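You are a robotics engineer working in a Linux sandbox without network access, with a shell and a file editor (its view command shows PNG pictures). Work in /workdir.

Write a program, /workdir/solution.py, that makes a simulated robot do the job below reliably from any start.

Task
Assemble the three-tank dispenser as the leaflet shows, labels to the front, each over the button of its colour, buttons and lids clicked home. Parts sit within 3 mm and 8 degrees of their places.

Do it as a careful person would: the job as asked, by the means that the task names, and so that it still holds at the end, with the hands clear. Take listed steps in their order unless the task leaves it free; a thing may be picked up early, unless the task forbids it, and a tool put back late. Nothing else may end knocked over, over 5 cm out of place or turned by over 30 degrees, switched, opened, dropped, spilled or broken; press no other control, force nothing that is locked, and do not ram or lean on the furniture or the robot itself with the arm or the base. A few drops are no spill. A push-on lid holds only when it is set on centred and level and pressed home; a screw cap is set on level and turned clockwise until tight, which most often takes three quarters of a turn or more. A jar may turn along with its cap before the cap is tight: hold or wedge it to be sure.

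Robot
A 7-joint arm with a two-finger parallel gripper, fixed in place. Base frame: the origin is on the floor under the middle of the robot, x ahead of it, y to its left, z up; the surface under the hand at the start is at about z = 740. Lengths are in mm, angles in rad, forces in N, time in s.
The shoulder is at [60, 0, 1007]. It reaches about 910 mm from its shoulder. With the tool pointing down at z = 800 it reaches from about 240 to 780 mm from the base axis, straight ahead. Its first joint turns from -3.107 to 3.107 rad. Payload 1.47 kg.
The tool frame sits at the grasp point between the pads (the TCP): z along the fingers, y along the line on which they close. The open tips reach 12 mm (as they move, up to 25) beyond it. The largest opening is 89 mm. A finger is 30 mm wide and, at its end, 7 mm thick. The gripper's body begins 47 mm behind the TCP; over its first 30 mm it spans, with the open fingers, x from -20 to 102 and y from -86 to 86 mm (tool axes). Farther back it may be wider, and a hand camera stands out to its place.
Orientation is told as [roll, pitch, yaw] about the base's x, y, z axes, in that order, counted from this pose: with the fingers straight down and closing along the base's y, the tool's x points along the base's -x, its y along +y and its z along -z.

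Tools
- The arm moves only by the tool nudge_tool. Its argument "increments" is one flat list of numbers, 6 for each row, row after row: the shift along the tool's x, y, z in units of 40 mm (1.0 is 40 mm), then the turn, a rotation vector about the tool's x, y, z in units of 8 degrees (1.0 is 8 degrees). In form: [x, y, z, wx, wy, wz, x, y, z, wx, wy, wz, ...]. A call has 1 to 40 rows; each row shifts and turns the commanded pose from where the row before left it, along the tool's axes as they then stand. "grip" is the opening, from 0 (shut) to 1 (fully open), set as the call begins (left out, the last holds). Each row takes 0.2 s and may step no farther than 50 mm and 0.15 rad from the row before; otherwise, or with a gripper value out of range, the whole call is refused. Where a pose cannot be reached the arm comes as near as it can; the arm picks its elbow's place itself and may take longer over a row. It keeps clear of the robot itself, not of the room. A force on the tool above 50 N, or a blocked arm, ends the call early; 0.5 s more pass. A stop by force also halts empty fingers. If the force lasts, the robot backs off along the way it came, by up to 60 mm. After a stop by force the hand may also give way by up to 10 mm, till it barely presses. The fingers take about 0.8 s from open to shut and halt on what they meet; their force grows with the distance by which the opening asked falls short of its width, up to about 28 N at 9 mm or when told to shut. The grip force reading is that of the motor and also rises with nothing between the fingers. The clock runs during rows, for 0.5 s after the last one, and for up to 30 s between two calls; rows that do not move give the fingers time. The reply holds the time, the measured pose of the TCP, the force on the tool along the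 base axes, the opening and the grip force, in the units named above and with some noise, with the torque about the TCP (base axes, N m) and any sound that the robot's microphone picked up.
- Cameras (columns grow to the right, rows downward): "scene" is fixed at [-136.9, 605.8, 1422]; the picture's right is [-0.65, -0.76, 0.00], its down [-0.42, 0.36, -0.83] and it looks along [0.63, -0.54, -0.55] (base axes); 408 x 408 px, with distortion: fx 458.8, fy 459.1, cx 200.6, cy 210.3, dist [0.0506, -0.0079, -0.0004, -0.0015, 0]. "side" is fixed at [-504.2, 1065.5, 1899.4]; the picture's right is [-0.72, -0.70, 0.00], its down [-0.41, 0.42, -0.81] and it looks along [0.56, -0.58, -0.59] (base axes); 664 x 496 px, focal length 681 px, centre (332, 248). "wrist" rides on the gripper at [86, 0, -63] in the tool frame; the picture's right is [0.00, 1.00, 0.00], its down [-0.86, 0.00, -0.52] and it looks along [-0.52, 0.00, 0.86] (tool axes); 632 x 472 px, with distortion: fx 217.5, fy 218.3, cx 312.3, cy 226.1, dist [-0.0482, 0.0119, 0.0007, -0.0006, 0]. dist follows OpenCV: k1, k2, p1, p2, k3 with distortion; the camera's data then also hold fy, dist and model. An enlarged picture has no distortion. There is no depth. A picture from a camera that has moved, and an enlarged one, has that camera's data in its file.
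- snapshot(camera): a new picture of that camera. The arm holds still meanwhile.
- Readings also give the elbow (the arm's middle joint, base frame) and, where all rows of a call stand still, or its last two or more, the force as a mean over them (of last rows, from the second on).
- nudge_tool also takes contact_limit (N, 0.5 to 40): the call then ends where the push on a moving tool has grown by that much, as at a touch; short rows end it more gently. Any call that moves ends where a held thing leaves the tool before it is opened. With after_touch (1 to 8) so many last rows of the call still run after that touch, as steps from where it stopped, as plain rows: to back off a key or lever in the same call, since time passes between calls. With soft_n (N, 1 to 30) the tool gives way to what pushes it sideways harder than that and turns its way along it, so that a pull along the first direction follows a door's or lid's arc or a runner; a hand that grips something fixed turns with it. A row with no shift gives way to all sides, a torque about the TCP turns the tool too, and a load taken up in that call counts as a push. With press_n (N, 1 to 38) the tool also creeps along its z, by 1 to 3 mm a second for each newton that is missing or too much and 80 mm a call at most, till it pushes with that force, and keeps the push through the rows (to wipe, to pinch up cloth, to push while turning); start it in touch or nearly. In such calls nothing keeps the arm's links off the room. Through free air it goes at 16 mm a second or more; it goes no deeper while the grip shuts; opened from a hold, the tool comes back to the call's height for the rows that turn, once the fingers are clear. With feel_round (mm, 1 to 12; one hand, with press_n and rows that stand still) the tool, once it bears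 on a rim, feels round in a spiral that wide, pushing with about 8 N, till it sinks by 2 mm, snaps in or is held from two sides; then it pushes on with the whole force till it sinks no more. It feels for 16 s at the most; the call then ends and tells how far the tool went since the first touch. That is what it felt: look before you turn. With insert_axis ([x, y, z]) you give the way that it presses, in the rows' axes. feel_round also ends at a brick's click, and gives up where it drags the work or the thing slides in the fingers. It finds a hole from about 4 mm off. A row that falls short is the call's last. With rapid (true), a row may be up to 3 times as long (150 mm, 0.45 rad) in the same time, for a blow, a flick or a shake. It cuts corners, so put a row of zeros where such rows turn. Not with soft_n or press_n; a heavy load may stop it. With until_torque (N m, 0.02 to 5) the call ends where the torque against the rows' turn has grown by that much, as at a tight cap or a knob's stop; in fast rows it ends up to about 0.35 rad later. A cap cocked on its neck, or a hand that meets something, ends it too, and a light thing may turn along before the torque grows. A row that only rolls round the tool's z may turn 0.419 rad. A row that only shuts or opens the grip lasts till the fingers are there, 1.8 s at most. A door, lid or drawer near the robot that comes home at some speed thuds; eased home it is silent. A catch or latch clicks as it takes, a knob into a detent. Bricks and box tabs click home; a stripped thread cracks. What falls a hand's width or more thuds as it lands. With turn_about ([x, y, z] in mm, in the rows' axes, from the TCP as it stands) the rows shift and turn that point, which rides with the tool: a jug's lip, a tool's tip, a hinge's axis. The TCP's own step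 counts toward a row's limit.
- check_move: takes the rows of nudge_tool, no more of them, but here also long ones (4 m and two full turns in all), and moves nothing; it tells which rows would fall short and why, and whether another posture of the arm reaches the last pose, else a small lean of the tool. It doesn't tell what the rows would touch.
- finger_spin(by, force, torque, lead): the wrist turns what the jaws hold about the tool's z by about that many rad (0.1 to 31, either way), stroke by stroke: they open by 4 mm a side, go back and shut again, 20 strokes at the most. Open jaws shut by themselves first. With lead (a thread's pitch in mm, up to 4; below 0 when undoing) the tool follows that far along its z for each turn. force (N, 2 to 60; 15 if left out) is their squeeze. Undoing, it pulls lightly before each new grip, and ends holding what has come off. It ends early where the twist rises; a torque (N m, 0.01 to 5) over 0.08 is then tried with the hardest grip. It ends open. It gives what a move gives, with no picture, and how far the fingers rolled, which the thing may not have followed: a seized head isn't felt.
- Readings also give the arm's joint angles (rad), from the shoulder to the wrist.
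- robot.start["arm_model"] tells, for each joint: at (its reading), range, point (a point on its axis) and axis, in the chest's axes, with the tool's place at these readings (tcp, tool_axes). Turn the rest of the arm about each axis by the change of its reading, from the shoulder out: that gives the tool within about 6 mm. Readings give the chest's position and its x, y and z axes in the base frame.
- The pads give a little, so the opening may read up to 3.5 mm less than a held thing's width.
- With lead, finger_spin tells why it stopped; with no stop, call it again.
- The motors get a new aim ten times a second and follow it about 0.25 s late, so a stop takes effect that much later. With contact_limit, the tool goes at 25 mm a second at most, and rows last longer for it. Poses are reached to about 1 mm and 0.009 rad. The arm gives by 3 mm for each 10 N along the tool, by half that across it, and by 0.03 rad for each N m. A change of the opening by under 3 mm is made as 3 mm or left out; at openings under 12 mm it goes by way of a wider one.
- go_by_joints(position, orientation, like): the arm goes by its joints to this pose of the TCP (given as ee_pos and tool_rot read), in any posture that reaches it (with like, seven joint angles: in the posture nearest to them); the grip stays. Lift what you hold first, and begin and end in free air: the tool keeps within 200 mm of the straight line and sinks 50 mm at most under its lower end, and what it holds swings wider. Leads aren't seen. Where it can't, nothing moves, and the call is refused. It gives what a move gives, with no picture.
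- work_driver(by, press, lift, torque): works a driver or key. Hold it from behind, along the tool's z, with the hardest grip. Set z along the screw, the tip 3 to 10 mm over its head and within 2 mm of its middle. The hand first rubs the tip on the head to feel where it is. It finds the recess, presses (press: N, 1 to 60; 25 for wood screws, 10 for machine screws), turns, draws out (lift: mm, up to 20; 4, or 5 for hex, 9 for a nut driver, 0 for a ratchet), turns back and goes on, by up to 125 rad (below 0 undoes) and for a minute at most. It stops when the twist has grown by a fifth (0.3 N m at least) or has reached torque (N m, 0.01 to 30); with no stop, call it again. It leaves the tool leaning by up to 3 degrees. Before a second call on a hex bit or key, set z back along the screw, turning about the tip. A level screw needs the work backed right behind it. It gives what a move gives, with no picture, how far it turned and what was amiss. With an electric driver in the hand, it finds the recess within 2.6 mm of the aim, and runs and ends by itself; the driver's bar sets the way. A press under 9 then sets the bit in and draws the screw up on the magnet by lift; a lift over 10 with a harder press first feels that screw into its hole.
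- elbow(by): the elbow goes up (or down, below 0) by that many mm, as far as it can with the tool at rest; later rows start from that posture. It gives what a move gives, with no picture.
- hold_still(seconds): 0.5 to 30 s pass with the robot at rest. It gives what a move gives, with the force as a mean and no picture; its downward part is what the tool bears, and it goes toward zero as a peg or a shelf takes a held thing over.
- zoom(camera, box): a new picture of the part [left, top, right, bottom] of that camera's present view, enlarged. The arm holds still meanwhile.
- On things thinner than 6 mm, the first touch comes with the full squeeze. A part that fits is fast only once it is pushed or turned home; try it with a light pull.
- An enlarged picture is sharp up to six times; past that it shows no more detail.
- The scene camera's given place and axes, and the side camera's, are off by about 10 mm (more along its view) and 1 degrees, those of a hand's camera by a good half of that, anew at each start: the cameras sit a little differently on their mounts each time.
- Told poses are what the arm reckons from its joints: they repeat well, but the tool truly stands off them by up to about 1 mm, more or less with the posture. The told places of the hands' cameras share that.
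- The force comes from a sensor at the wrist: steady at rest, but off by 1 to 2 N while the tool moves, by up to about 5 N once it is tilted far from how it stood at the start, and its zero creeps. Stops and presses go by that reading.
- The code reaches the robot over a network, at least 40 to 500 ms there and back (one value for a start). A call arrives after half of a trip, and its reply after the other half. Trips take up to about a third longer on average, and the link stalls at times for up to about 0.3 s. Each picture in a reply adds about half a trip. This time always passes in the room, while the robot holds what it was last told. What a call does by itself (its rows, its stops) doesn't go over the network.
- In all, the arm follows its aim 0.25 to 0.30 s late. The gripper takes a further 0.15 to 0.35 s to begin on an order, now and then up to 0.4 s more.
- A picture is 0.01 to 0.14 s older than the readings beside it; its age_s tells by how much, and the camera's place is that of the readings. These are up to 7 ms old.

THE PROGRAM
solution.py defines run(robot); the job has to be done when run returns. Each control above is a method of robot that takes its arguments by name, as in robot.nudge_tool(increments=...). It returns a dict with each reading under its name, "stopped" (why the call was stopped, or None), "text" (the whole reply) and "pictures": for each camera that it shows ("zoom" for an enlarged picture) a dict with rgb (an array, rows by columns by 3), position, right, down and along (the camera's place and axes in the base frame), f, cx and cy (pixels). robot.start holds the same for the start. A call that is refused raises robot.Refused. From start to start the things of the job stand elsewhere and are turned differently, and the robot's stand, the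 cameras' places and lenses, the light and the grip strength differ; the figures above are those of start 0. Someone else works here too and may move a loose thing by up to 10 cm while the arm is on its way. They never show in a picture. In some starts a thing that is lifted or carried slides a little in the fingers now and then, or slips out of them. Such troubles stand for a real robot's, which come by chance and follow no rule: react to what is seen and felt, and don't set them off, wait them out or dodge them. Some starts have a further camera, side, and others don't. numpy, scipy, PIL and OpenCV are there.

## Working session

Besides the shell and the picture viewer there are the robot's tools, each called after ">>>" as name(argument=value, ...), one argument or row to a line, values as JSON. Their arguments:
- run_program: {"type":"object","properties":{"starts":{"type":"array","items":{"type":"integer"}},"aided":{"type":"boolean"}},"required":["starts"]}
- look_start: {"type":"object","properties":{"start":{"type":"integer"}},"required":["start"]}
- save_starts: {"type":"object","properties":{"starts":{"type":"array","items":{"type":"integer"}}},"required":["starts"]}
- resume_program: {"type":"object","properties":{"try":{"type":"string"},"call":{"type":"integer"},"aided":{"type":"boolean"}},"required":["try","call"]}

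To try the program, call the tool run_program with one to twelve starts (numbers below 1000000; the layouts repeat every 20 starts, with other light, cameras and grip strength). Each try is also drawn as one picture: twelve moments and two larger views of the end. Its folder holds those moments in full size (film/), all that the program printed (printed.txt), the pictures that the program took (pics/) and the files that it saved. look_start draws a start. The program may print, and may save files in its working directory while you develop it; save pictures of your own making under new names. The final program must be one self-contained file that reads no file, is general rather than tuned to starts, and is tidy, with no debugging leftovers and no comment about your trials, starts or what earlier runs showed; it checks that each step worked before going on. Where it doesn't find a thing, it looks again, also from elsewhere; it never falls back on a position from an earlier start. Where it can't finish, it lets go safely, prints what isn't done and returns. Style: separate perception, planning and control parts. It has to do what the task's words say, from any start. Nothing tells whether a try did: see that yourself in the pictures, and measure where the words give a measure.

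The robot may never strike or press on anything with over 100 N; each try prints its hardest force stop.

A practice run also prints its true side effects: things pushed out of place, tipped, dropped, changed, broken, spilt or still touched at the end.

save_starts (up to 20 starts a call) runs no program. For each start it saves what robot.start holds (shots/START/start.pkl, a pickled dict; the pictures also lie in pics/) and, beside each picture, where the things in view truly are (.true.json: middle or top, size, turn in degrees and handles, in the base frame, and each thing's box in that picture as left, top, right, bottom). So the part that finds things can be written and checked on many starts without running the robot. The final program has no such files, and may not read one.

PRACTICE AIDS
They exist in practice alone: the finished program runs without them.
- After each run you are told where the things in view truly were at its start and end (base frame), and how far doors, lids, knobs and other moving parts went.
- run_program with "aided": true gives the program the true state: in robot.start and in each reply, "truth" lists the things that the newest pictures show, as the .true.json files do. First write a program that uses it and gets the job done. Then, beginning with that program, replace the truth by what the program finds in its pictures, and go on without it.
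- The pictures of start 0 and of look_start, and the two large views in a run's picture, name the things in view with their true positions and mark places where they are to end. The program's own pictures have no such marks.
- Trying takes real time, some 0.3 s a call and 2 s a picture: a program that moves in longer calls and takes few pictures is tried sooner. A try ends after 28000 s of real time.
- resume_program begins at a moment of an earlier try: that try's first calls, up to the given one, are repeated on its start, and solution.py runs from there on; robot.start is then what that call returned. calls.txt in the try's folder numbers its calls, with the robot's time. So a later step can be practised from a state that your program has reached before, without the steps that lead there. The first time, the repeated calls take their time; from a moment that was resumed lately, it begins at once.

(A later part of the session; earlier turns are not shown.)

```bash
cd /workdir; cat src/50_planning.py
```

```text
# ======================================================================================
# Planning: postures, clearances, grasps and routes
# ======================================================================================

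class Kinematics:
    """The arm's model, for telling what it reaches and which way round the hand has to turn."""

    def __init__(self, start):
        model, chest = start["arm_model"], shift(*start["chest position"])
        chest[:3, :3] = np.array(start["chest axes"]).T
        self.zero, self.limits = np.array(model["at"]), np.array(model["range"]).T
        self.points = apply(chest, model["point"])
        self.axes = np.array(model["axis"]) @ chest[:3, :3].T
        self.axes /= np.linalg.norm(self.axes, axis=1, keepdims=True)
        self.tool = chest @ shift(*model["tcp"])
        self.tool[:3, :3] = Rotation.from_matrix(
            chest[:3, :3] @ np.array(model["tool_axes"]).T).as_matrix()
        self.shoulder = self.points[0]

    def forward(self, angles):
        """Tool poses, joint points and joint axes for rows of joint angles."""
        count = len(angles)
        vectors = (angles - self.zero)[..., None] * self.axes
        turns = Rotation.from_rotvec(vectors.reshape(-1, 3)).as_matrix().reshape(count, 7, 3, 3)
        chain, step = np.tile(np.eye(4), (2, count, 1, 1))
        points, axes = np.empty((2, count, 7, 3))
        for joint, (point, axis) in enumerate(zip(self.points, self.axes)):
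            points[:, joint] = chain[:, :3, :3] @ point + chain[:, :3, 3]
            axes[:, joint] = chain[:, :3, :3] @ axis
            step[:, :3, :3], step[:, :3, 3] = turns[:, joint], point - turns[:, joint] @ point
            chain = chain @ step
        return chain @ self.tool, points, axes

    def solve(self, poses, seeds, rounds=24):
        """Joint angles from these seeds for these poses, and how awkward each is (inf: no reach)."""
        poses, angles = np.array(poses), np.array(seeds, float)
        low, high = self.limits
        for firmness in np.geomspace(30, 3e4, rounds):
            tools, points, axes = self.forward(angles)
            twisted = poses[:, :3, :3] @ tools[:, :3, :3].transpose(0, 2, 1)
            error = np.c_[(poses - tools)[:, :3, 3] / 300, Rotation.from_matrix(twisted).as_rotvec()]
            slopes = np.dstack([np.cross(axes, tools[:, None, :3, 3] - points) / 300, axes])
            strain = angles.clip(low + 0.45, high - 0.45) - angles
            matrix = firmness * slopes @ slopes.transpose(0, 2, 1)
            matrix += np.eye(7) * (0.5 + ELBOW_PULL + 12 * (strain != 0))[:, None]
            vector = firmness * slopes @ error[..., None]
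            vector += (12 * strain - ELBOW_PULL * angles)[..., None]
            step = np.linalg.solve(matrix, vector)[..., 0]
            angles += step / np.maximum(np.abs(step).max(1, keepdims=True) / 0.35, 1)
        strain = np.abs(angles.clip(low + 0.45, high - 0.45) - angles)
        reached = (np.linalg.norm(error, axis=1) < 4e-3) & (strain.max(1) < 0.3) & (angles[:, 5] > -0.7)
        return angles, np.where(reached, 3 * strain.sum(1) + 0.5 * np.abs(angles[:, 4]), np.inf)

    def bearing(self, points):
        return np.arctan2(points[..., 1] - self.shoulder[1], points[..., 0] - self.shoulder[0])

    def roll(self, poses, near=0.0):
        """About the last joint's angle with the elbow upright, wound as near as can be to a given one."""
        yaw = np.arctan2(-poses[..., 0, 1], poses[..., 1, 1])
        return near + wrap(self.bearing(poses[..., :3, 3]) - yaw + np.pi - near)

    def postures(self, poses, now):
        """For each pose an elbow-up posture, with the last joint wound the easier way."""
        poses = np.array(poses)
        bearing, roll = self.bearing(poses[:, :3, 3]), self.roll(poses)
        seeds = np.tile([0, 0, 0, 1.3, 0, 1.3, 0], (2, len(poses), 1))
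        seeds[..., 6] = roll, roll - 2 * np.pi * np.sign(roll)
        swivel = 2 * (seeds[..., 6] - seeds[..., 6].clip(-2.6, 2.6)).clip(-0.5, 0.5)
        seeds[..., 0], seeds[..., 2], seeds[..., 4] = bearing - swivel, swivel, 0.6 * swivel
        angles, cost = self.solve(np.concatenate([poses, poses]), seeds.reshape(-1, 7))
        angles, cost = angles.reshape(2, -1, 7), cost.reshape(2, -1)
        best = np.argmin(cost + 0.25 * np.abs(angles - now).max(2), 0), np.arange(len(poses))
        return angles[best], cost[best]

    def plain_postures(self, bearing, now):
        """Postures with the upper arm and the tool upright, high over the table."""
        return [np.array([bearing + aside, 0, 0, bend, 0, np.pi - bend, np.clip(now[6], -1.6, 1.6)])
                for bend in (1.85, 1.5) for aside in (0.35, 0.6, 0.0, 0.85)]


ELBOW_PULL = np.array([0, 0, 0.25, 0, 1.0, 0, 0])


@functools.lru_cache(maxsize=None)
def skin(piece, spacing=7.0):
    """Points spread over a solid piece's surface."""
    points = [piece.points]
    for corners in piece.points[ConvexHull(piece.points).simplices]:
        count = int(np.linalg.norm(corners - np.roll(corners, 1, 0), axis=1).max() / spacing) + 1
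        parts = [(i, j, count - i - j) for i in range(count + 1) for j in range(count + 1 - i)]
        points.append(np.array(parts) @ corners / count)
    points = np.concatenate(points)
    points = points[np.unique((points / spacing * 1.5).round(), axis=0, return_index=True)[1]]
    return points + piece.radius * np.sign(points - piece.points.mean(0))


def shape_points(shape):
    return np.concatenate([skin(piece) for piece in shape if piece.solid])


def hand_points(gap, held=None):
    """Points on the hand and on what it holds (a shape and its pose), in the tool's axes."""
    points = [skin(piece, 12.0 if piece in HAND_BODY else 6.0) for piece in hand_shape(gap)]
    return np.concatenate(points + ([apply(held[1], shape_points(held[0]))] if held else []))


class Obstacles:
    """Placed shapes, ready for distance checks."""

    def __init__(self, placed):
        self.pieces = []
        for shape, pose in placed:
            for piece in shape:
                if piece.solid:
                    corners = apply(pose, piece.points)
                    self.pieces.append((piece.planes @ inverse(pose), corners.min(0) - piece.radius,
                                        corners.max(0) + piece.radius))

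    def clearance(self, points, least=30.0):
        """The least distance of the points from the shapes, up to a limit."""
        low, high = points.min(0), points.max(0)
        for planes, near, far in self.pieces:
            if least > 0 and (near - least < high).all() and (far + least > low).all():
                close = points[((points > near - least) & (points < far + least)).all(1)]
                if len(close):
                    least = min(least, (close @ planes[:, :3].T + planes[:, 3]).max(1).min())
        return least

    def along(self, poses, points, least=30.0, step=20.0):
        """The same for points that are carried along straight lines through the poses."""
        least = self.clearance(apply(poses[-1], points), least)
        for a, b in zip(poses, poses[1:]):
            for part in np.linspace(0, 1, int(apart(a, b) / step) + 1, endpoint=False):
                least = self.clearance(apply(between(a, b, part), points), least)
        return least


class Relief:
    """The height of the highest thing over each cell of the table and of the room round it."""

    CELL, CORNER, SIZE = 4.0, np.array([-500.0, -1200.0]), (425, 600)

    def __init__(self, placed, floor):
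        self.heights = np.full(self.SIZE, floor, np.float32)
        for planes, near, far in Obstacles(placed).pieces:
            low, high = (self.cell_of(corner).clip(0, self.SIZE) for corner in (near, far + self.CELL))
            cells = np.stack(np.meshgrid(*map(np.arange, low, high), indexing="ij"), -1)
            rooms = -((cells + 0.5) * self.CELL + self.CORNER) @ planes[:, :2].T - planes[:, 3]
            steep = np.where(planes[:, 2] < 0, -1, 1) * np.maximum(np.abs(planes[:, 2]), 1e-6)
            tops, bottoms = (rooms / steep)[..., steep > 0].min(-1), (rooms / steep)[..., steep < 0].max(-1)
            patch = self.heights[low[0]:high[0], low[1]:high[1]]
            patch[:] = np.maximum(patch, np.where(tops >= bottoms, tops, floor))

    def cell_of(self, points):
        return ((points[..., :2] - self.CORNER) / self.CELL).astype(int)

    def widened(self, margin):
        relief, size = copy.copy(self), 2 * round(margin / self.CELL) + 1
        relief.heights = cv2.dilate(self.heights, cv2.getStructuringElement(cv2.MORPH_ELLIPSE, (size, size)))
        return relief

    def lift(self, clouds):
        """How far each cloud of points has to be raised to lie on top of everything."""
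        cells = self.cell_of(clouds).clip(0, np.array(self.SIZE) - 1)
        return (self.heights[cells[..., 0], cells[..., 1]] - clouds[..., 2]).max(-1)


class Course:
    """The hand's way between two poses by two corners: x, y and the part of the turn done there."""

    PARTS = np.linspace(0, 1, 97)

    def __init__(self, kinematics, scene, start, goal, rolls, points, load):
        self.kinematics, self.table, self.rolls, self.load = kinematics, scene.table, rolls, load
        self.start, self.goal = start, goal
        self.swing = np.diff(kinematics.bearing(np.array([start, goal])[:, :3, 3]))[0] - (rolls[1] - rolls[0])
        self.tip = untwist(inverse(start) @ turn(z=-self.swing) @ goal)[3:]
        self.sweep = 110 * np.hypot(self.swing, np.linalg.norm(self.tip))
        self.turns = np.array([self.turned(part)[:3, :3] for part in self.PARTS])
        keep = np.unique(np.concatenate([underside(points @ self.turns[k].T) for k in (0, 48, -1)]))
        self.bodies = (points[keep] @ self.turns.transpose(0, 2, 1)).astype(np.float32)
        relief = Relief(scene.fixtures() + [thing.placed for thing in scene.loose], scene.table.height)
        self.tight, self.wide = relief.widened(4), relief.widened(14 if load is not None else 24)
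        self.least = self.table.height + (FREE_AIR if load is None else 0) - self.bodies[..., 2].min(1)

    def turned(self, part):
        return turn(z=part * self.swing) @ shift(*-self.start[:3, 3]) @ self.start @ turn(*part * self.tip)

    def track(self, corners):
        """Rows of x, y, z and the part of the turn along a way, and what that way costs."""
        corners = np.vstack([[*self.start[:2, 3], 0], corners, [*self.goal[:2, 3], 1]])
        marks = np.r_[0, np.cumsum(np.linalg.norm(np.diff(corners, axis=0) * (1, 1, self.sweep), axis=1))]
        along = np.linspace(0, marks[-1], int(marks[-1] / 10) + 2)
        x, y, part = (np.interp(along, marks, column) for column in corners.T)
        which = (part * (len(self.PARTS) - 1)).round().astype(int)
        clouds = self.bodies[which] + np.c_[x, y, 0 * x][:, None].astype(np.float32)
        ends = np.minimum(along, along[-1] - along) < 28
        z = self.wide.lift(clouds)
        z[ends] = self.tight.lift(clouds[ends])
        z = np.maximum(z + (CARRY_GAP if self.load is not None else 25), self.least[which])
        z[[0, -1]] = np.maximum(z[[0, -1]], (self.start[2, 3], self.goal[2, 3]))
        z = (z - (2.0 if self.load is not None else 0.8) * np.abs(along - along[:, None])).max(1)
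        rows = np.c_[x, y, z, part]
        rows = np.vstack([[*self.start[:3, 3], 0], rows, [*self.goal[:3, 3], 1]])
        steps = np.linalg.norm(np.diff(rows, axis=0) * (1, 1, 1, self.sweep), axis=1)
        price = 1 + self.risk(rows, self.turns[np.r_[0, which, -1]])
        return rows, steps @ (price[1:] + price[:-1]) / 2

    def risk(self, rows, turns):
        """What speaks against each place: the arm's limits, and how far a load would fall."""
        kinematics, places = self.kinematics, rows[:, :3]
        wrist = places - 270 * turns[:, :, 2] - kinematics.shoulder
        bearing = kinematics.bearing(places)
        roll = self.rolls[0] + bearing - bearing[0] - rows[:, 3] * self.swing
        risk = 0
        for value, limit in ((np.linalg.norm(wrist, axis=1), 660), (100 * np.abs(roll), 300),
                             (-np.linalg.norm(wrist[:, :2], axis=1), -300),
                             (-np.linalg.norm((places - kinematics.shoulder)[:, :2], axis=1), -300)):
            risk = risk + (value - max(limit, value[0], value[-1])).clip(0)
        if self.load is not None:
            middle = places + turns @ self.load.mean(0)
            fall = places[:, 2] + (turns[:, 2] @ self.load.T).min(1) - self.table.height
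            risk += fall.clip(0) / 25 + (50 + fall.clip(0, 80) - self.table.inside(middle)).clip(0) / 15
        return risk

    def best(self):
        """The poses of the cheapest way that a search finds."""
        ends = np.array([[*self.start[:2, 3], 0], [*self.goal[:2, 3], 1]])
        corners = np.linspace(*ends, 4)[1:3]
        rows, cost = self.track(corners)
        direct = apart(self.start, self.goal) + self.sweep
        chance = np.random.default_rng(0)
        for spread in np.geomspace(1, 0.06, 400) if self.load is not None or cost > 1.3 * direct + 300 else ():
            trial = corners + chance.normal(size=(2, 3)) * (160, 160, 0.6) * spread * (chance.random((2, 1)) < 0.75)
            trial[:, 2] = np.sort(trial[:, 2].clip(0, 1))
            other, price = self.track(trial)
            if price < cost - 1:
                corners, rows, cost = trial, other, price
        marks = np.r_[0, np.cumsum(np.linalg.norm(np.diff(rows, axis=0) * (1, 1, 1, self.sweep), axis=1) + 1e-6)]
        pace = np.maximum(np.diff(marks) / (15 if self.load is not None else 32), np.diff(rows[:, 3]) * self.sweep / 14)
        times = np.r_[0, np.cumsum(pace)]
        moments = np.unique(np.concatenate([np.linspace(times[a], times[b], int(times[b] - times[a]) + 2)
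                                            for a, b in ((0, 1), (1, -2), (-2, -1))]))[1:]
        return [shift(*row[:3]) @ self.turned(row[3])
                for row in np.transpose([np.interp(moments, times, column) for column in rows.T])]


def underside(points, cell=8.0):
    """The numbers of the lowest point over each cell."""
    order = np.argsort(points[:, 2])
    return order[np.unique((points[order, :2] / cell).round(), axis=0, return_index=True)[1]]


def viewpoint(target, distance, yaw, tilt):
    """The hand's pose from which the camera looks at the target from this far."""
    pose = hand_pose((0, 0, 0), yaw, tilt)
    return shift(*(target - apply(pose @ CAMERA_IN_TOOL, (0, 0, distance)))) @ pose


def overhead_views(table, shoulder, x, y):
    """Poses for looking straight down on a place of the table, the nearest first."""
    place = apply(table.axes, (x, y, 0))
    out = (place - shoulder) * (1, 1, 0)
    reach = np.linalg.norm(out)
    return [viewpoint(place + out * (radius / reach - 1), 455, heading(table.axes) + np.pi, deg(31))
            for radius in np.linspace(max(reach, 410), 520, 4)]


@dataclass(frozen=True)
class Handling:
    """How a kind of part is held and put in. Places are in the part's or the housing's axes."""
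    width: float     # between the pads
    tips: float      # height of the lowest finger corner over the part's base
    middle: tuple    # x and z of the point at which the pads bear
    yaws: tuple      # the hand's possible turns about the part, in degrees
    seat: tuple      # x and z of the part's place in the housing
    entry: tuple     # x and z from the seat: the stops on the way in, of which the first two are free
    rim: float       # how far before the seat a part that misses is stopped
    press: tuple = None   # the opening, and x and z of the finger tips, for pressing it home
    clicks: bool = False

    @property
    def way(self):
        """The direction in which the part goes home at last."""
        return np.array([1.0, 0.0, 0.0]) if self.entry[-1][0] else -UP


ANY_YAW = tuple(range(-165, 181, 15))
HANDLING = {
    "tray": Handling(14, 3, (-65, 13), (0, 180), (-19.6, PLATE_TOP), ((-100, 13), (-5, 12), (-5, 0)), 8),
    "button": Handling(26, 3, (-7, 13), (0, 180), (-46, 71), ((-24, 0), (-17, 0)), 12, (0, -25, 4), True),
    "valve": Handling(12, 43, (0, 51), ANY_YAW, (0, 68), ((0, 45), (0, 35)), 30),
    "ring": Handling(32, 1, (0, 4), ANY_YAW, (0, 110), ((0, 33), (0, 23)), 18, (17, 0, 8)),
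    "tank": Handling(50, 65, (0, 77), (0, 90, -90, 180), (0, 118), ((0, 25), (0, 15)), 10),
    "lid": Handling(17.5, 12, (0, 19), ANY_YAW, (0, 201), ((0, 22), (0, 12)), 7, (0, 0, 25), True)}
TILTS = (0, -8, 8, -16, 16, -24, -30)
FREE_AIR, CARRY_GAP = 115.0, 18.0


def seat_of(kind, bay, housing):
    x, z = HANDLING[kind].seat
    return housing @ shift(x, BAY_Y[bay], z)


def way_in(kind, seat):
    return [seat @ shift(x, 0, z) for x, z in HANDLING[kind].entry] + [seat]


def hand_on(kind, yaw, tilt):
    """The hand's pose in a part's axes. A tilted hand takes a low part with its lower corner."""
    how = HANDLING[kind]
    x, z = how.middle
    aside = np.clip(tilt / deg(16), -1, 1) * 6 * (kind in ("ring", "lid"))
    pose = hand_pose((x, 0, z), yaw, tilt) @ shift(aside)
    sink = (pose[2, 3] - how.tips - 15 * abs(np.sin(tilt))) / np.cos(tilt)
    return pose @ shift(z=sink - finger_reach(how.width))


@dataclass
class Grasp:
    thing: Thing
    part: np.ndarray    # the thing's pose, turned within its symmetry to face the hand
    hand: np.ndarray    # the hand's pose in these axes
    gap: float
    cost: float
    in_way: list = field(default_factory=list)


class Planner:
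    def __init__(self, kinematics, scene):
        self.kinematics, self.scene = kinematics, scene

    def reach_costs(self, poses, now):
        return self.kinematics.postures(poses, now)[1]

    def struck(self, poses, points, spare, but=None):
        """The loose things that points come near on their way through these poses."""
        return [thing for thing in self.scene.loose if thing is not but
                and Obstacles([thing.placed]).along(poses, points, spare) < spare]

    def can_insert(self, kind, hand, seat, now):
        poses = [pose @ hand for pose in way_in(kind, seat)]
        poses.insert(0, shift(z=50) @ poses[0])
        points = hand_points(HANDLING[kind].width + 9)
        return (np.isfinite(self.reach_costs(poses, now)).all()
                and Obstacles(self.scene.fixtures()).along(poses, points, 5.0) > 0.5)

    def grasp(self, thing, now, seat=None):
        """The best grasp on a thing; with a seat, one from which it can be put in there."""
        kind, how, period = thing.kind, HANDLING[thing.kind], SYMMETRY[thing.kind]
        options = []
        for yaw, tilt in itertools.product(deg(how.yaws), deg(TILTS)):
            rest = wrap(yaw, period) if period else 0.0
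            if seat is None or kind == "tank" or abs(rest) < 1:
                cost = abs(tilt) * (3 + (tilt > 0)) + 0.7 * min(abs(rest), 1.5)
                options.append(Grasp(thing, thing.pose @ turn(z=yaw - rest), hand_on(kind, rest, tilt), 0, cost))
        poses = np.array([option.part @ option.hand for option in options])
        costs = np.maximum(self.reach_costs(poses, now), self.reach_costs(shift(z=FREE_AIR) @ poses, now))
        if seat is not None:
            homes = np.array([seat @ option.hand for option in options])
            costs += 0.25 * np.abs(self.kinematics.roll(poses) - self.kinematics.roll(homes))
        for option, cost in zip(options, costs):
            option.cost += 0.5 * cost
        fixed = Obstacles(self.scene.fixtures())
        loose = Obstacles([other.placed for other in self.scene.loose if other is not thing])
        best = None
        for option in sorted(options, key=lambda option: option.cost):
            if option.cost >= (best.cost if best else np.inf):
                break
            pose = option.part @ option.hand
            path = [shift(z=FREE_AIR) @ pose, pose]
            for spare, extra in ((14, 0.0), (8, 0.6)):
                points = hand_points(how.width + spare)
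                room = fixed.along(path, points, 16.0)
                if room < 4:
                    continue
                near = loose.along(path, points, room)
                in_way = self.struck(path, points, 4.0, thing) if near < 4 else []
                cost = option.cost + extra + (16 - max(near, 4)) ** 2 / 80 + 4 * len(in_way)
                if cost < (best.cost if best else np.inf) and (
                        seat is None or self.can_insert(kind, option.hand, seat, now)):
                    best = Grasp(thing, option.part, option.hand, how.width + spare, cost, in_way)
                if near >= 16:
                    break
        return best

    def in_way_of_seat(self, grasp, seat):
        kind = grasp.thing.kind
        points = hand_points(HANDLING[kind].width + 9, (SHAPES[kind], inverse(grasp.hand)))
        poses = [pose @ grasp.hand for pose in way_in(kind, seat)]
        return self.struck([shift(z=FREE_AIR) @ poses[0], *poses], points, 7.0, grasp.thing)

    def free_spot(self, thing, hand, now, keep_free=()):
        """A pose on the table where a thing can be set down with this hand and taken up again."""
        scene, shape = self.scene, SHAPES[thing.kind]
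        placed = scene.fixtures() + [other.placed for other in scene.loose if other is not thing]
        size = 60.0 if thing.kind == "tray" else 35.0
        spots = scene.table.grid(15.0).reshape(-1, 3)
        reach = np.linalg.norm((spots - self.kinematics.shoulder)[:, :2], axis=1)
        spots = spots[(reach > 340) & (reach < 660) & (scene.table.inside(spots) > size)]
        room = np.min([depth_in(other, apply(inverse(pose), spots + z * UP))
                       for other, pose in [*placed, *keep_free] for z in (4, 36)], 0)
        cost = np.linalg.norm(spots - thing.pose[:3, 3], axis=1) / 12 - room.clip(None, size + 45)
        obstacles, reserved = Obstacles(placed), Obstacles(keep_free)
        own = shape_points(shape)
        hands = [apply(pose, hand_points(HANDLING[thing.kind].width + 14))
                 for pose in (hand, hand_on(thing.kind, 0, 0))]
        for index in [k for k in np.argsort(cost) if room[k] > size][:150]:
            for yaw in deg([0, 35, -35, 70, -70]):
                pose = shift(*spots[index]) @ turn(z=heading(scene.table.axes) + yaw)
                path = [shift(z=FREE_AIR) @ pose, pose]
                if (scene.table.inside(apply(pose, own)).min() > 12
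                        and reserved.clearance(apply(pose, own), 10.0) >= 10
                        and all(obstacles.along(path, points, 12.0) >= 12 for points in (own, *hands))
                        and np.isfinite(self.reach_costs([stop @ hand for stop in path], now)).all()):
                    return pose
        return None

    def course(self, start, goal, now, points, load=None):
        """Poses that lead the hand from start to goal; None if the goal is out of reach.

        An empty hand stays above everything loose. A load (its points in the tool's axes) is
        carried no higher than the things in its way ask for.
        """
        (posture,), (cost,) = self.kinematics.postures([goal], now)
        if not np.isfinite(cost):
            return None
        rolls = self.kinematics.roll(start, now[6]), self.kinematics.roll(goal, posture[6])
        return Course(self.kinematics, self.scene, start, goal, rolls, points, load).best()
```

```bash
cd /workdir; cat src/60_control.py src/65_worker.py
```

```text
# ======================================================================================
# Control: the arm and its camera
# ======================================================================================

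class Trouble(Exception):
    """A step did not go as planned."""


class NoWay(Trouble):
    """The arm can't get to a pose."""


class Arm:
    """Moves the hand, and keeps track of the pose that it was last told to take."""

    def __init__(self, robot):
        self.robot, self.clicks = robot, 0
        self._read(robot.start)
        self.aim = self.pose.copy()

    def _read(self, reply):
        self.gap, self.angles = reply["finger_gap"], np.array(reply["joint angles"])
        self.force = np.array(reply.get("mean force", reply["force"]))
        self.pose = shift(*reply["ee_pos"])
        self.pose[:3, :3] = Rotation.from_euler("xyz", reply["tool_rot"]).as_matrix()
        self.pose = self.pose @ FINGERS_DOWN
        self.clicks += any(word in str(reply.get("heard", "")) for word in ("snap", "click"))

    def _call(self, control, aim, **arguments):
        """Runs a control that should end at the aim. Gives the reason if it ended early."""
        try:
            reply = getattr(self.robot, control)(**arguments)
        except self.robot.Refused as refusal:
            raise NoWay(str(refusal)) from refusal
        self._read(reply)
        short = "out of reach" in reply["text"]
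        self.aim = self.pose.copy() if reply["stopped"] or short else aim.copy()
        if short:
            raise NoWay("the arm fell short of its aim")
        return reply["stopped"]

    def _rows(self, poses):
        steps = [untwist(inverse(a) @ b) for a, b in zip([self.aim, *poses], poses)]
        return (np.array(steps) / np.repeat([40.0, deg(8)], 3)).ravel().tolist()

    def _nudge(self, poses, **options):
        for first in range(0, len(poses), 40):
            some = poses[first:first + 40]
            stopped = self._call("nudge_tool", some[-1], increments=self._rows(some), **options)
            if stopped:
                return stopped
        return None

    def _line(self, target, step):
        angle = np.linalg.norm(untwist(inverse(self.aim) @ target)[3:])
        count = int(max(apart(self.aim, target) / step, angle / 0.1)) + 1
        return [between(self.aim, target, (k + 1) / count) for k in range(count)]

    def reaches(self, poses):
        """Tells whether the arm, as it stands, can follow these poses."""
        some = poses[::-(len(poses) // 40 + 1)][::-1]
        try:
            text = self.robot.check_move(increments=self._rows(some))["text"]
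            LOG("  check", text[:300]) if "every row is in reach" not in text else None
            return "every row is in reach" in text
        except self.robot.Refused:
            return False

    def follow(self, poses):
        stopped = self._nudge(poses)
        if stopped:
            raise Trouble(stopped)

    def move(self, target, step=20.0, rest=0):
        """Goes along a straight line, and stands still for some rows."""
        self.follow(self._line(target, step) + [target] * rest)

    def feel(self, target, limit=5.0, step=4.0):
        """Goes slowly along a straight line. Tells whether it was stopped on the way."""
        return bool(self._nudge(self._line(target, step), contact_limit=limit))

    def approach(self, target):
        """Goes slowly to a pose that should be free."""
        if self.feel(target, 6.0, 8.0):
            raise Trouble("the hand met something on its way")

    def settle(self, target, within=0.5, free=UP):
        """Corrects the aim until the hand is at the target; along one direction less exactly."""
        for _ in range(5):
            error = untwist(inverse(self.pose) @ target)
            off = self.pose[:3, :3] @ error[:3]
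            if np.linalg.norm(off - 0.5 * free * (off @ free)) < within and np.linalg.norm(error[3:]) < 0.013:
                break
            self.move(self.aim @ twist(error * (1.0 if np.linalg.norm(off) > 2 else 0.6)))

    def push(self, way, step, unloaded):
        """Pushes on by a step and gives way to side forces. Gives the force against the way."""
        load = self.force - unloaded
        side = load - way * (load @ way)
        self.move(shift(*way * step + (0.2 * side).clip(-1.5, 1.5)) @ self.aim, rest=2)
        return -(self.force - unloaded) @ way

    def feel_round(self, way):
        """Feels round for the opening with what the hand holds."""
        self._nudge([self.aim] * 2, press_n=10, feel_round=4, insert_axis=(way @ self.aim[:3, :3]).tolist())
        self.aim = self.pose.copy()

    def relax(self, unloaded):
        """Eases off until the hand hardly bears on anything."""
        for _ in range(5):
            load = self.force - unloaded
            if np.linalg.norm(load) < 4:
                break
            self.move(between(self.aim, self.pose, 0.8) if np.linalg.norm(load) > 10
                      else shift(*0.25 * load) @ self.aim, rest=2)

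    def grip(self, gap):
        self._nudge([self.aim], grip=float(np.clip(gap / FULL_GAP, 0, 1)))

    def weigh(self):
        """The force reading at rest."""
        self._nudge([self.aim] * 2)
        return self.force

    def swing(self, pose, posture):
        """Goes to a pose by the joints."""
        angles = Rotation.from_matrix((pose @ FINGERS_DOWN)[:3, :3]).as_euler("xyz")
        stopped = self._call("go_by_joints", pose, position=pose[:3, 3].tolist(),
                             orientation=angles.tolist(), like=posture.tolist())
        if stopped:
            raise Trouble(stopped)


class Camera:
    """Takes the wrist camera's pictures."""

    def __init__(self, arm):
        self.arm, self.rig = arm, Rig()
        self.lens = arm.robot.start["pictures"]["wrist"]
        self.size = np.array(self.lens["rgb"].shape[1::-1])

    def view(self, picture):
        return View(picture, self.rig, self.arm.pose, self.arm.gap)

    def whole(self):
        return self.view(self.arm.robot.snapshot(camera="wrist")["pictures"]["wrist"])

    def part(self, middle, times):
        half = self.size / 2 / np.clip(times, 1, 6)
        middle = np.clip(middle, half, self.size - half)
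        corners = np.r_[middle - half, middle + half].round().astype(int)
        return self.view(self.arm.robot.zoom(camera="wrist", box=corners.tolist())["pictures"]["zoom"])

    def halves(self):
        """Two enlarged pictures of what the gripper leaves in sight."""
        return [self.part(self.size * (x, 0.37), 2) for x in (0.26, 0.74)]

    def close(self, points, margin=8.0):
        """An enlarged picture that holds these points, with a margin in mm."""
        local = apply(inverse(self.arm.pose @ self.rig.place @ self.rig.mount), points)
        depth = local[:, 2:].clip(40)
        flat = (local[:, :2] / depth).clip(-1.5, 1.5)
        flat *= 1 + self.lens["dist"][0] * (flat ** 2).sum(1, keepdims=True)
        low, high = (flat - margin / depth).min(0), (flat + margin / depth).max(0)
        middle = (low + high) / 2 * self.lens["f"] + (self.lens["cx"], self.lens["cy"])
        return self.part(middle, (self.size / (high - low) / self.lens["f"]).min())


# ======================================================================================
# Control: getting about and looking round
# ======================================================================================

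class Worker:
    """Takes the hand through the room and keeps the scene up to date."""

    def __init__(self, robot):
        self.arm, self.kinematics = Arm(robot), Kinematics(robot.start)
        self.camera = Camera(self.arm)
        groups = [[self.camera.view(picture) if name == "wrist" else View(picture, Rig())]
                  for name, picture in robot.start["pictures"].items()]
        self.scene = Scene(find_table(groups, TABLE_HEIGHT))
        self.planner = Planner(self.kinematics, self.scene)
        self.held = None
        self.bay_hues = None

    def points(self):
        return hand_points(self.arm.gap, self.held and self.held.placed)

    def rise(self):
        """Lifts the hand straight up, over everything loose."""
        lift = self.scene.table.height + FREE_AIR - apply(self.arm.aim, self.points())[:, 2].min()
        if lift > 5:
            self.arm.move(shift(z=lift) @ self.arm.aim)

    def glide(self, goal):
        """Goes to a pose, over or round whatever is in the way. Tells whether there was a way."""
        arm = self.arm
        course = self.planner.course(arm.aim, goal, arm.angles, self.points(), self.held and self.held.corners)
        if not course or not arm.reaches(course):
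            LOG("  NOWAY", goal[:3, 3], bool(course))
            return False
        arm.follow(course)
        return True

    def untangle(self):
        """Brings the arm back to its plain posture, at a place where that hardly moves the hand."""
        fixed = Obstacles(self.scene.fixtures())
        for posture in self.kinematics.plain_postures(heading(self.scene.table.axes), self.arm.angles):
            pose = self.kinematics.forward(posture[None])[0][0]
            if fixed.clearance(apply(pose, self.points()), 40.0) >= 40 and self.glide(pose):
                with contextlib.suppress(NoWay):
                    return self.arm.swing(pose, posture)
        return None

    def travel(self, goal):
        if not self.held and abs(self.arm.angles[2]) > 1.0 and apart(self.arm.pose, goal) > 170:
            self.untangle()
        if not self.glide(goal):
            raise NoWay("there is no clear way")

    def go_above(self, pose):
        """Goes to where the hand is just over everything loose, straight above a pose."""
        lift = self.scene.table.height + FREE_AIR - apply(pose, self.points())[:, 2].min()
        self.travel(shift(z=max(lift, 45)) @ pose)

    def visit(self, poses):
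        """Goes to the first of these poses that can be reached."""
        fixed = Obstacles(self.scene.fixtures() + [thing.placed for thing in self.scene.loose])
        for pose in poses:
            try:
                if fixed.clearance(apply(pose, self.points())) > 12:
                    self.travel(pose)
                    return True
            except NoWay:
                continue
        return False

    def overhead(self, x, ys):
        """Pictures from above a row of places on the table, the nearer end first."""
        table, views = self.scene.table, []
        backward = apply(inverse(table.axes), self.arm.pose[:3, 3])[1] > ys.mean()
        for y in ys[::-1] if backward else ys:
            if self.visit(overhead_views(table, self.kinematics.shoulder, x, y)):
                views += self.camera.halves()
        return views

    def front_row(self, attempt):
        table = self.scene.table
        inset, margin = ((140, 190), (60, 120), (220, 260))[attempt % 3]
        return self.overhead(table.low[0] + inset, np.linspace(table.low[1] + margin, table.high[1] - margin, 5))

    def back_row(self, attempt):
        table = self.scene.table
        middle = apply(inverse(table.axes), self.scene.housing[:3, 3])[1] + (0, -60, 60)[attempt % 3]
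        return self.overhead(table.high[0] - 100, middle + np.array([-130, 30, 220]))

    def find_fixtures(self):
        """Finds the table's edges, the housing and the leaflet; gives the views that show them."""
        scene, views = self.scene, []
        for attempt in range(3):
            views += self.front_row(attempt)
            scene.table = find_table([views], scene.table.height)
            survey = Survey(views, scene.table)
            housing, leaflet = survey.find_housing(), survey.find_leaflet()
            if housing is not None and leaflet is not None:
                scene.housing = find_mount(survey.nearest(housing, 3), HOUSING, housing)
                scene.leaflet = scene.housing @ inverse(housing) @ leaflet
                return views
        raise Trouble("the housing and the leaflet were not found")

    def calibrate(self, overhead):
        """Finds the camera's mount and the housing's pose, from several sides and by a touch."""
        scene, arm = self.scene, self.arm
        views = Survey(overhead, scene.table).nearest(scene.housing, 3)
        for y, yaw, tilt in ((0, 100, 5), (-30, -80, 5), (-40, 0, 5), (50, 0, -12)):
            target = apply(scene.housing, (-10, y, 80))
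            if self.visit(viewpoint(target, far, heading(scene.housing) + deg(yaw), deg(tilt))
                          for far in (290, 350, 420)):
                views.append(self.camera.close(apply(scene.housing, corners_of(HOUSING)), 15))
        fingers = [view.with_hand() for view in overhead[:12]]
        rough = find_mount(views, HOUSING, scene.housing)
        fit = fit_shape(views, HOUSING, rough, (5, 5, 3, 0, 0, 0.03), (3, 2, 2, 1.5, 1),
                        noise=ROUGH_NOISE, finger_views=fingers)
        if fit.match < 0.5:
            raise Trouble("the views of the housing don't agree")
        scene.housing = fit.pose
        on_shelf = scene.housing @ hand_pose((0, 40, SHELF_TOP + finger_reach(0)), 0)
        arm.grip(0)
        self.travel(shift(z=25) @ on_shelf)
        if not arm.feel(shift(z=-12) @ on_shelf):
            raise Trouble("the housing is not where it was seen")
        arm.move(shift(z=-2) @ arm.aim, rest=2)
        scene.housing = shift(z=arm.pose[2, 3] - on_shelf[2, 3]) @ scene.housing
        arm.move(shift(z=25) @ arm.aim)
        scene.housing = fit_shape(views, HOUSING, scene.housing, (5, 5, 0, 0, 0, 0.01),
                                  (2, 1.5, 1, 1, 0.7, 0.7, 0.5), finger_views=fingers).pose
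        scene.table = find_table([overhead], scene.housing[2, 3])

    def survey(self, views=()):
        """Finds the loose parts. While any is missing it looks again, from other places."""
        scene = self.scene
        wanted = {kind: (1 if kind == "tray" else len(BAY_Y)) - sum(key[0] == kind for key in scene.fitted)
                  for kind in SHAPES}
        for attempt in range(3):
            if not views:
                self.rise()
                self.arm.grip(FULL_GAP)
                views = self.front_row(attempt) + self.back_row(attempt)
            survey, views = Survey(views, scene.table), ()
            scene.wood, leaflet = survey.wood, survey.find_leaflet()
            scene.leaflet = scene.leaflet if leaflet is None else leaflet
            scene.loose = survey.find_parts(wanted, [(LEAFLET, scene.leaflet), *scene.built()])
            self.bay_hues = self.bay_hues or survey.read_leaflet(scene.leaflet, scene.everything()[1:])
            LOG("SURVEY", [(t.kind, t.pose[:2, 3].round().tolist(), round(float(t.match), 2)) for t in scene.loose])
            if len(scene.loose) == sum(wanted.values()) and self.bay_hues:
                break

    def get_bearings(self):
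        self.arm.grip(FULL_GAP)
        views = self.find_fixtures()
        views += self.back_row(0)
        self.calibrate(views)
        self.survey(views)
```

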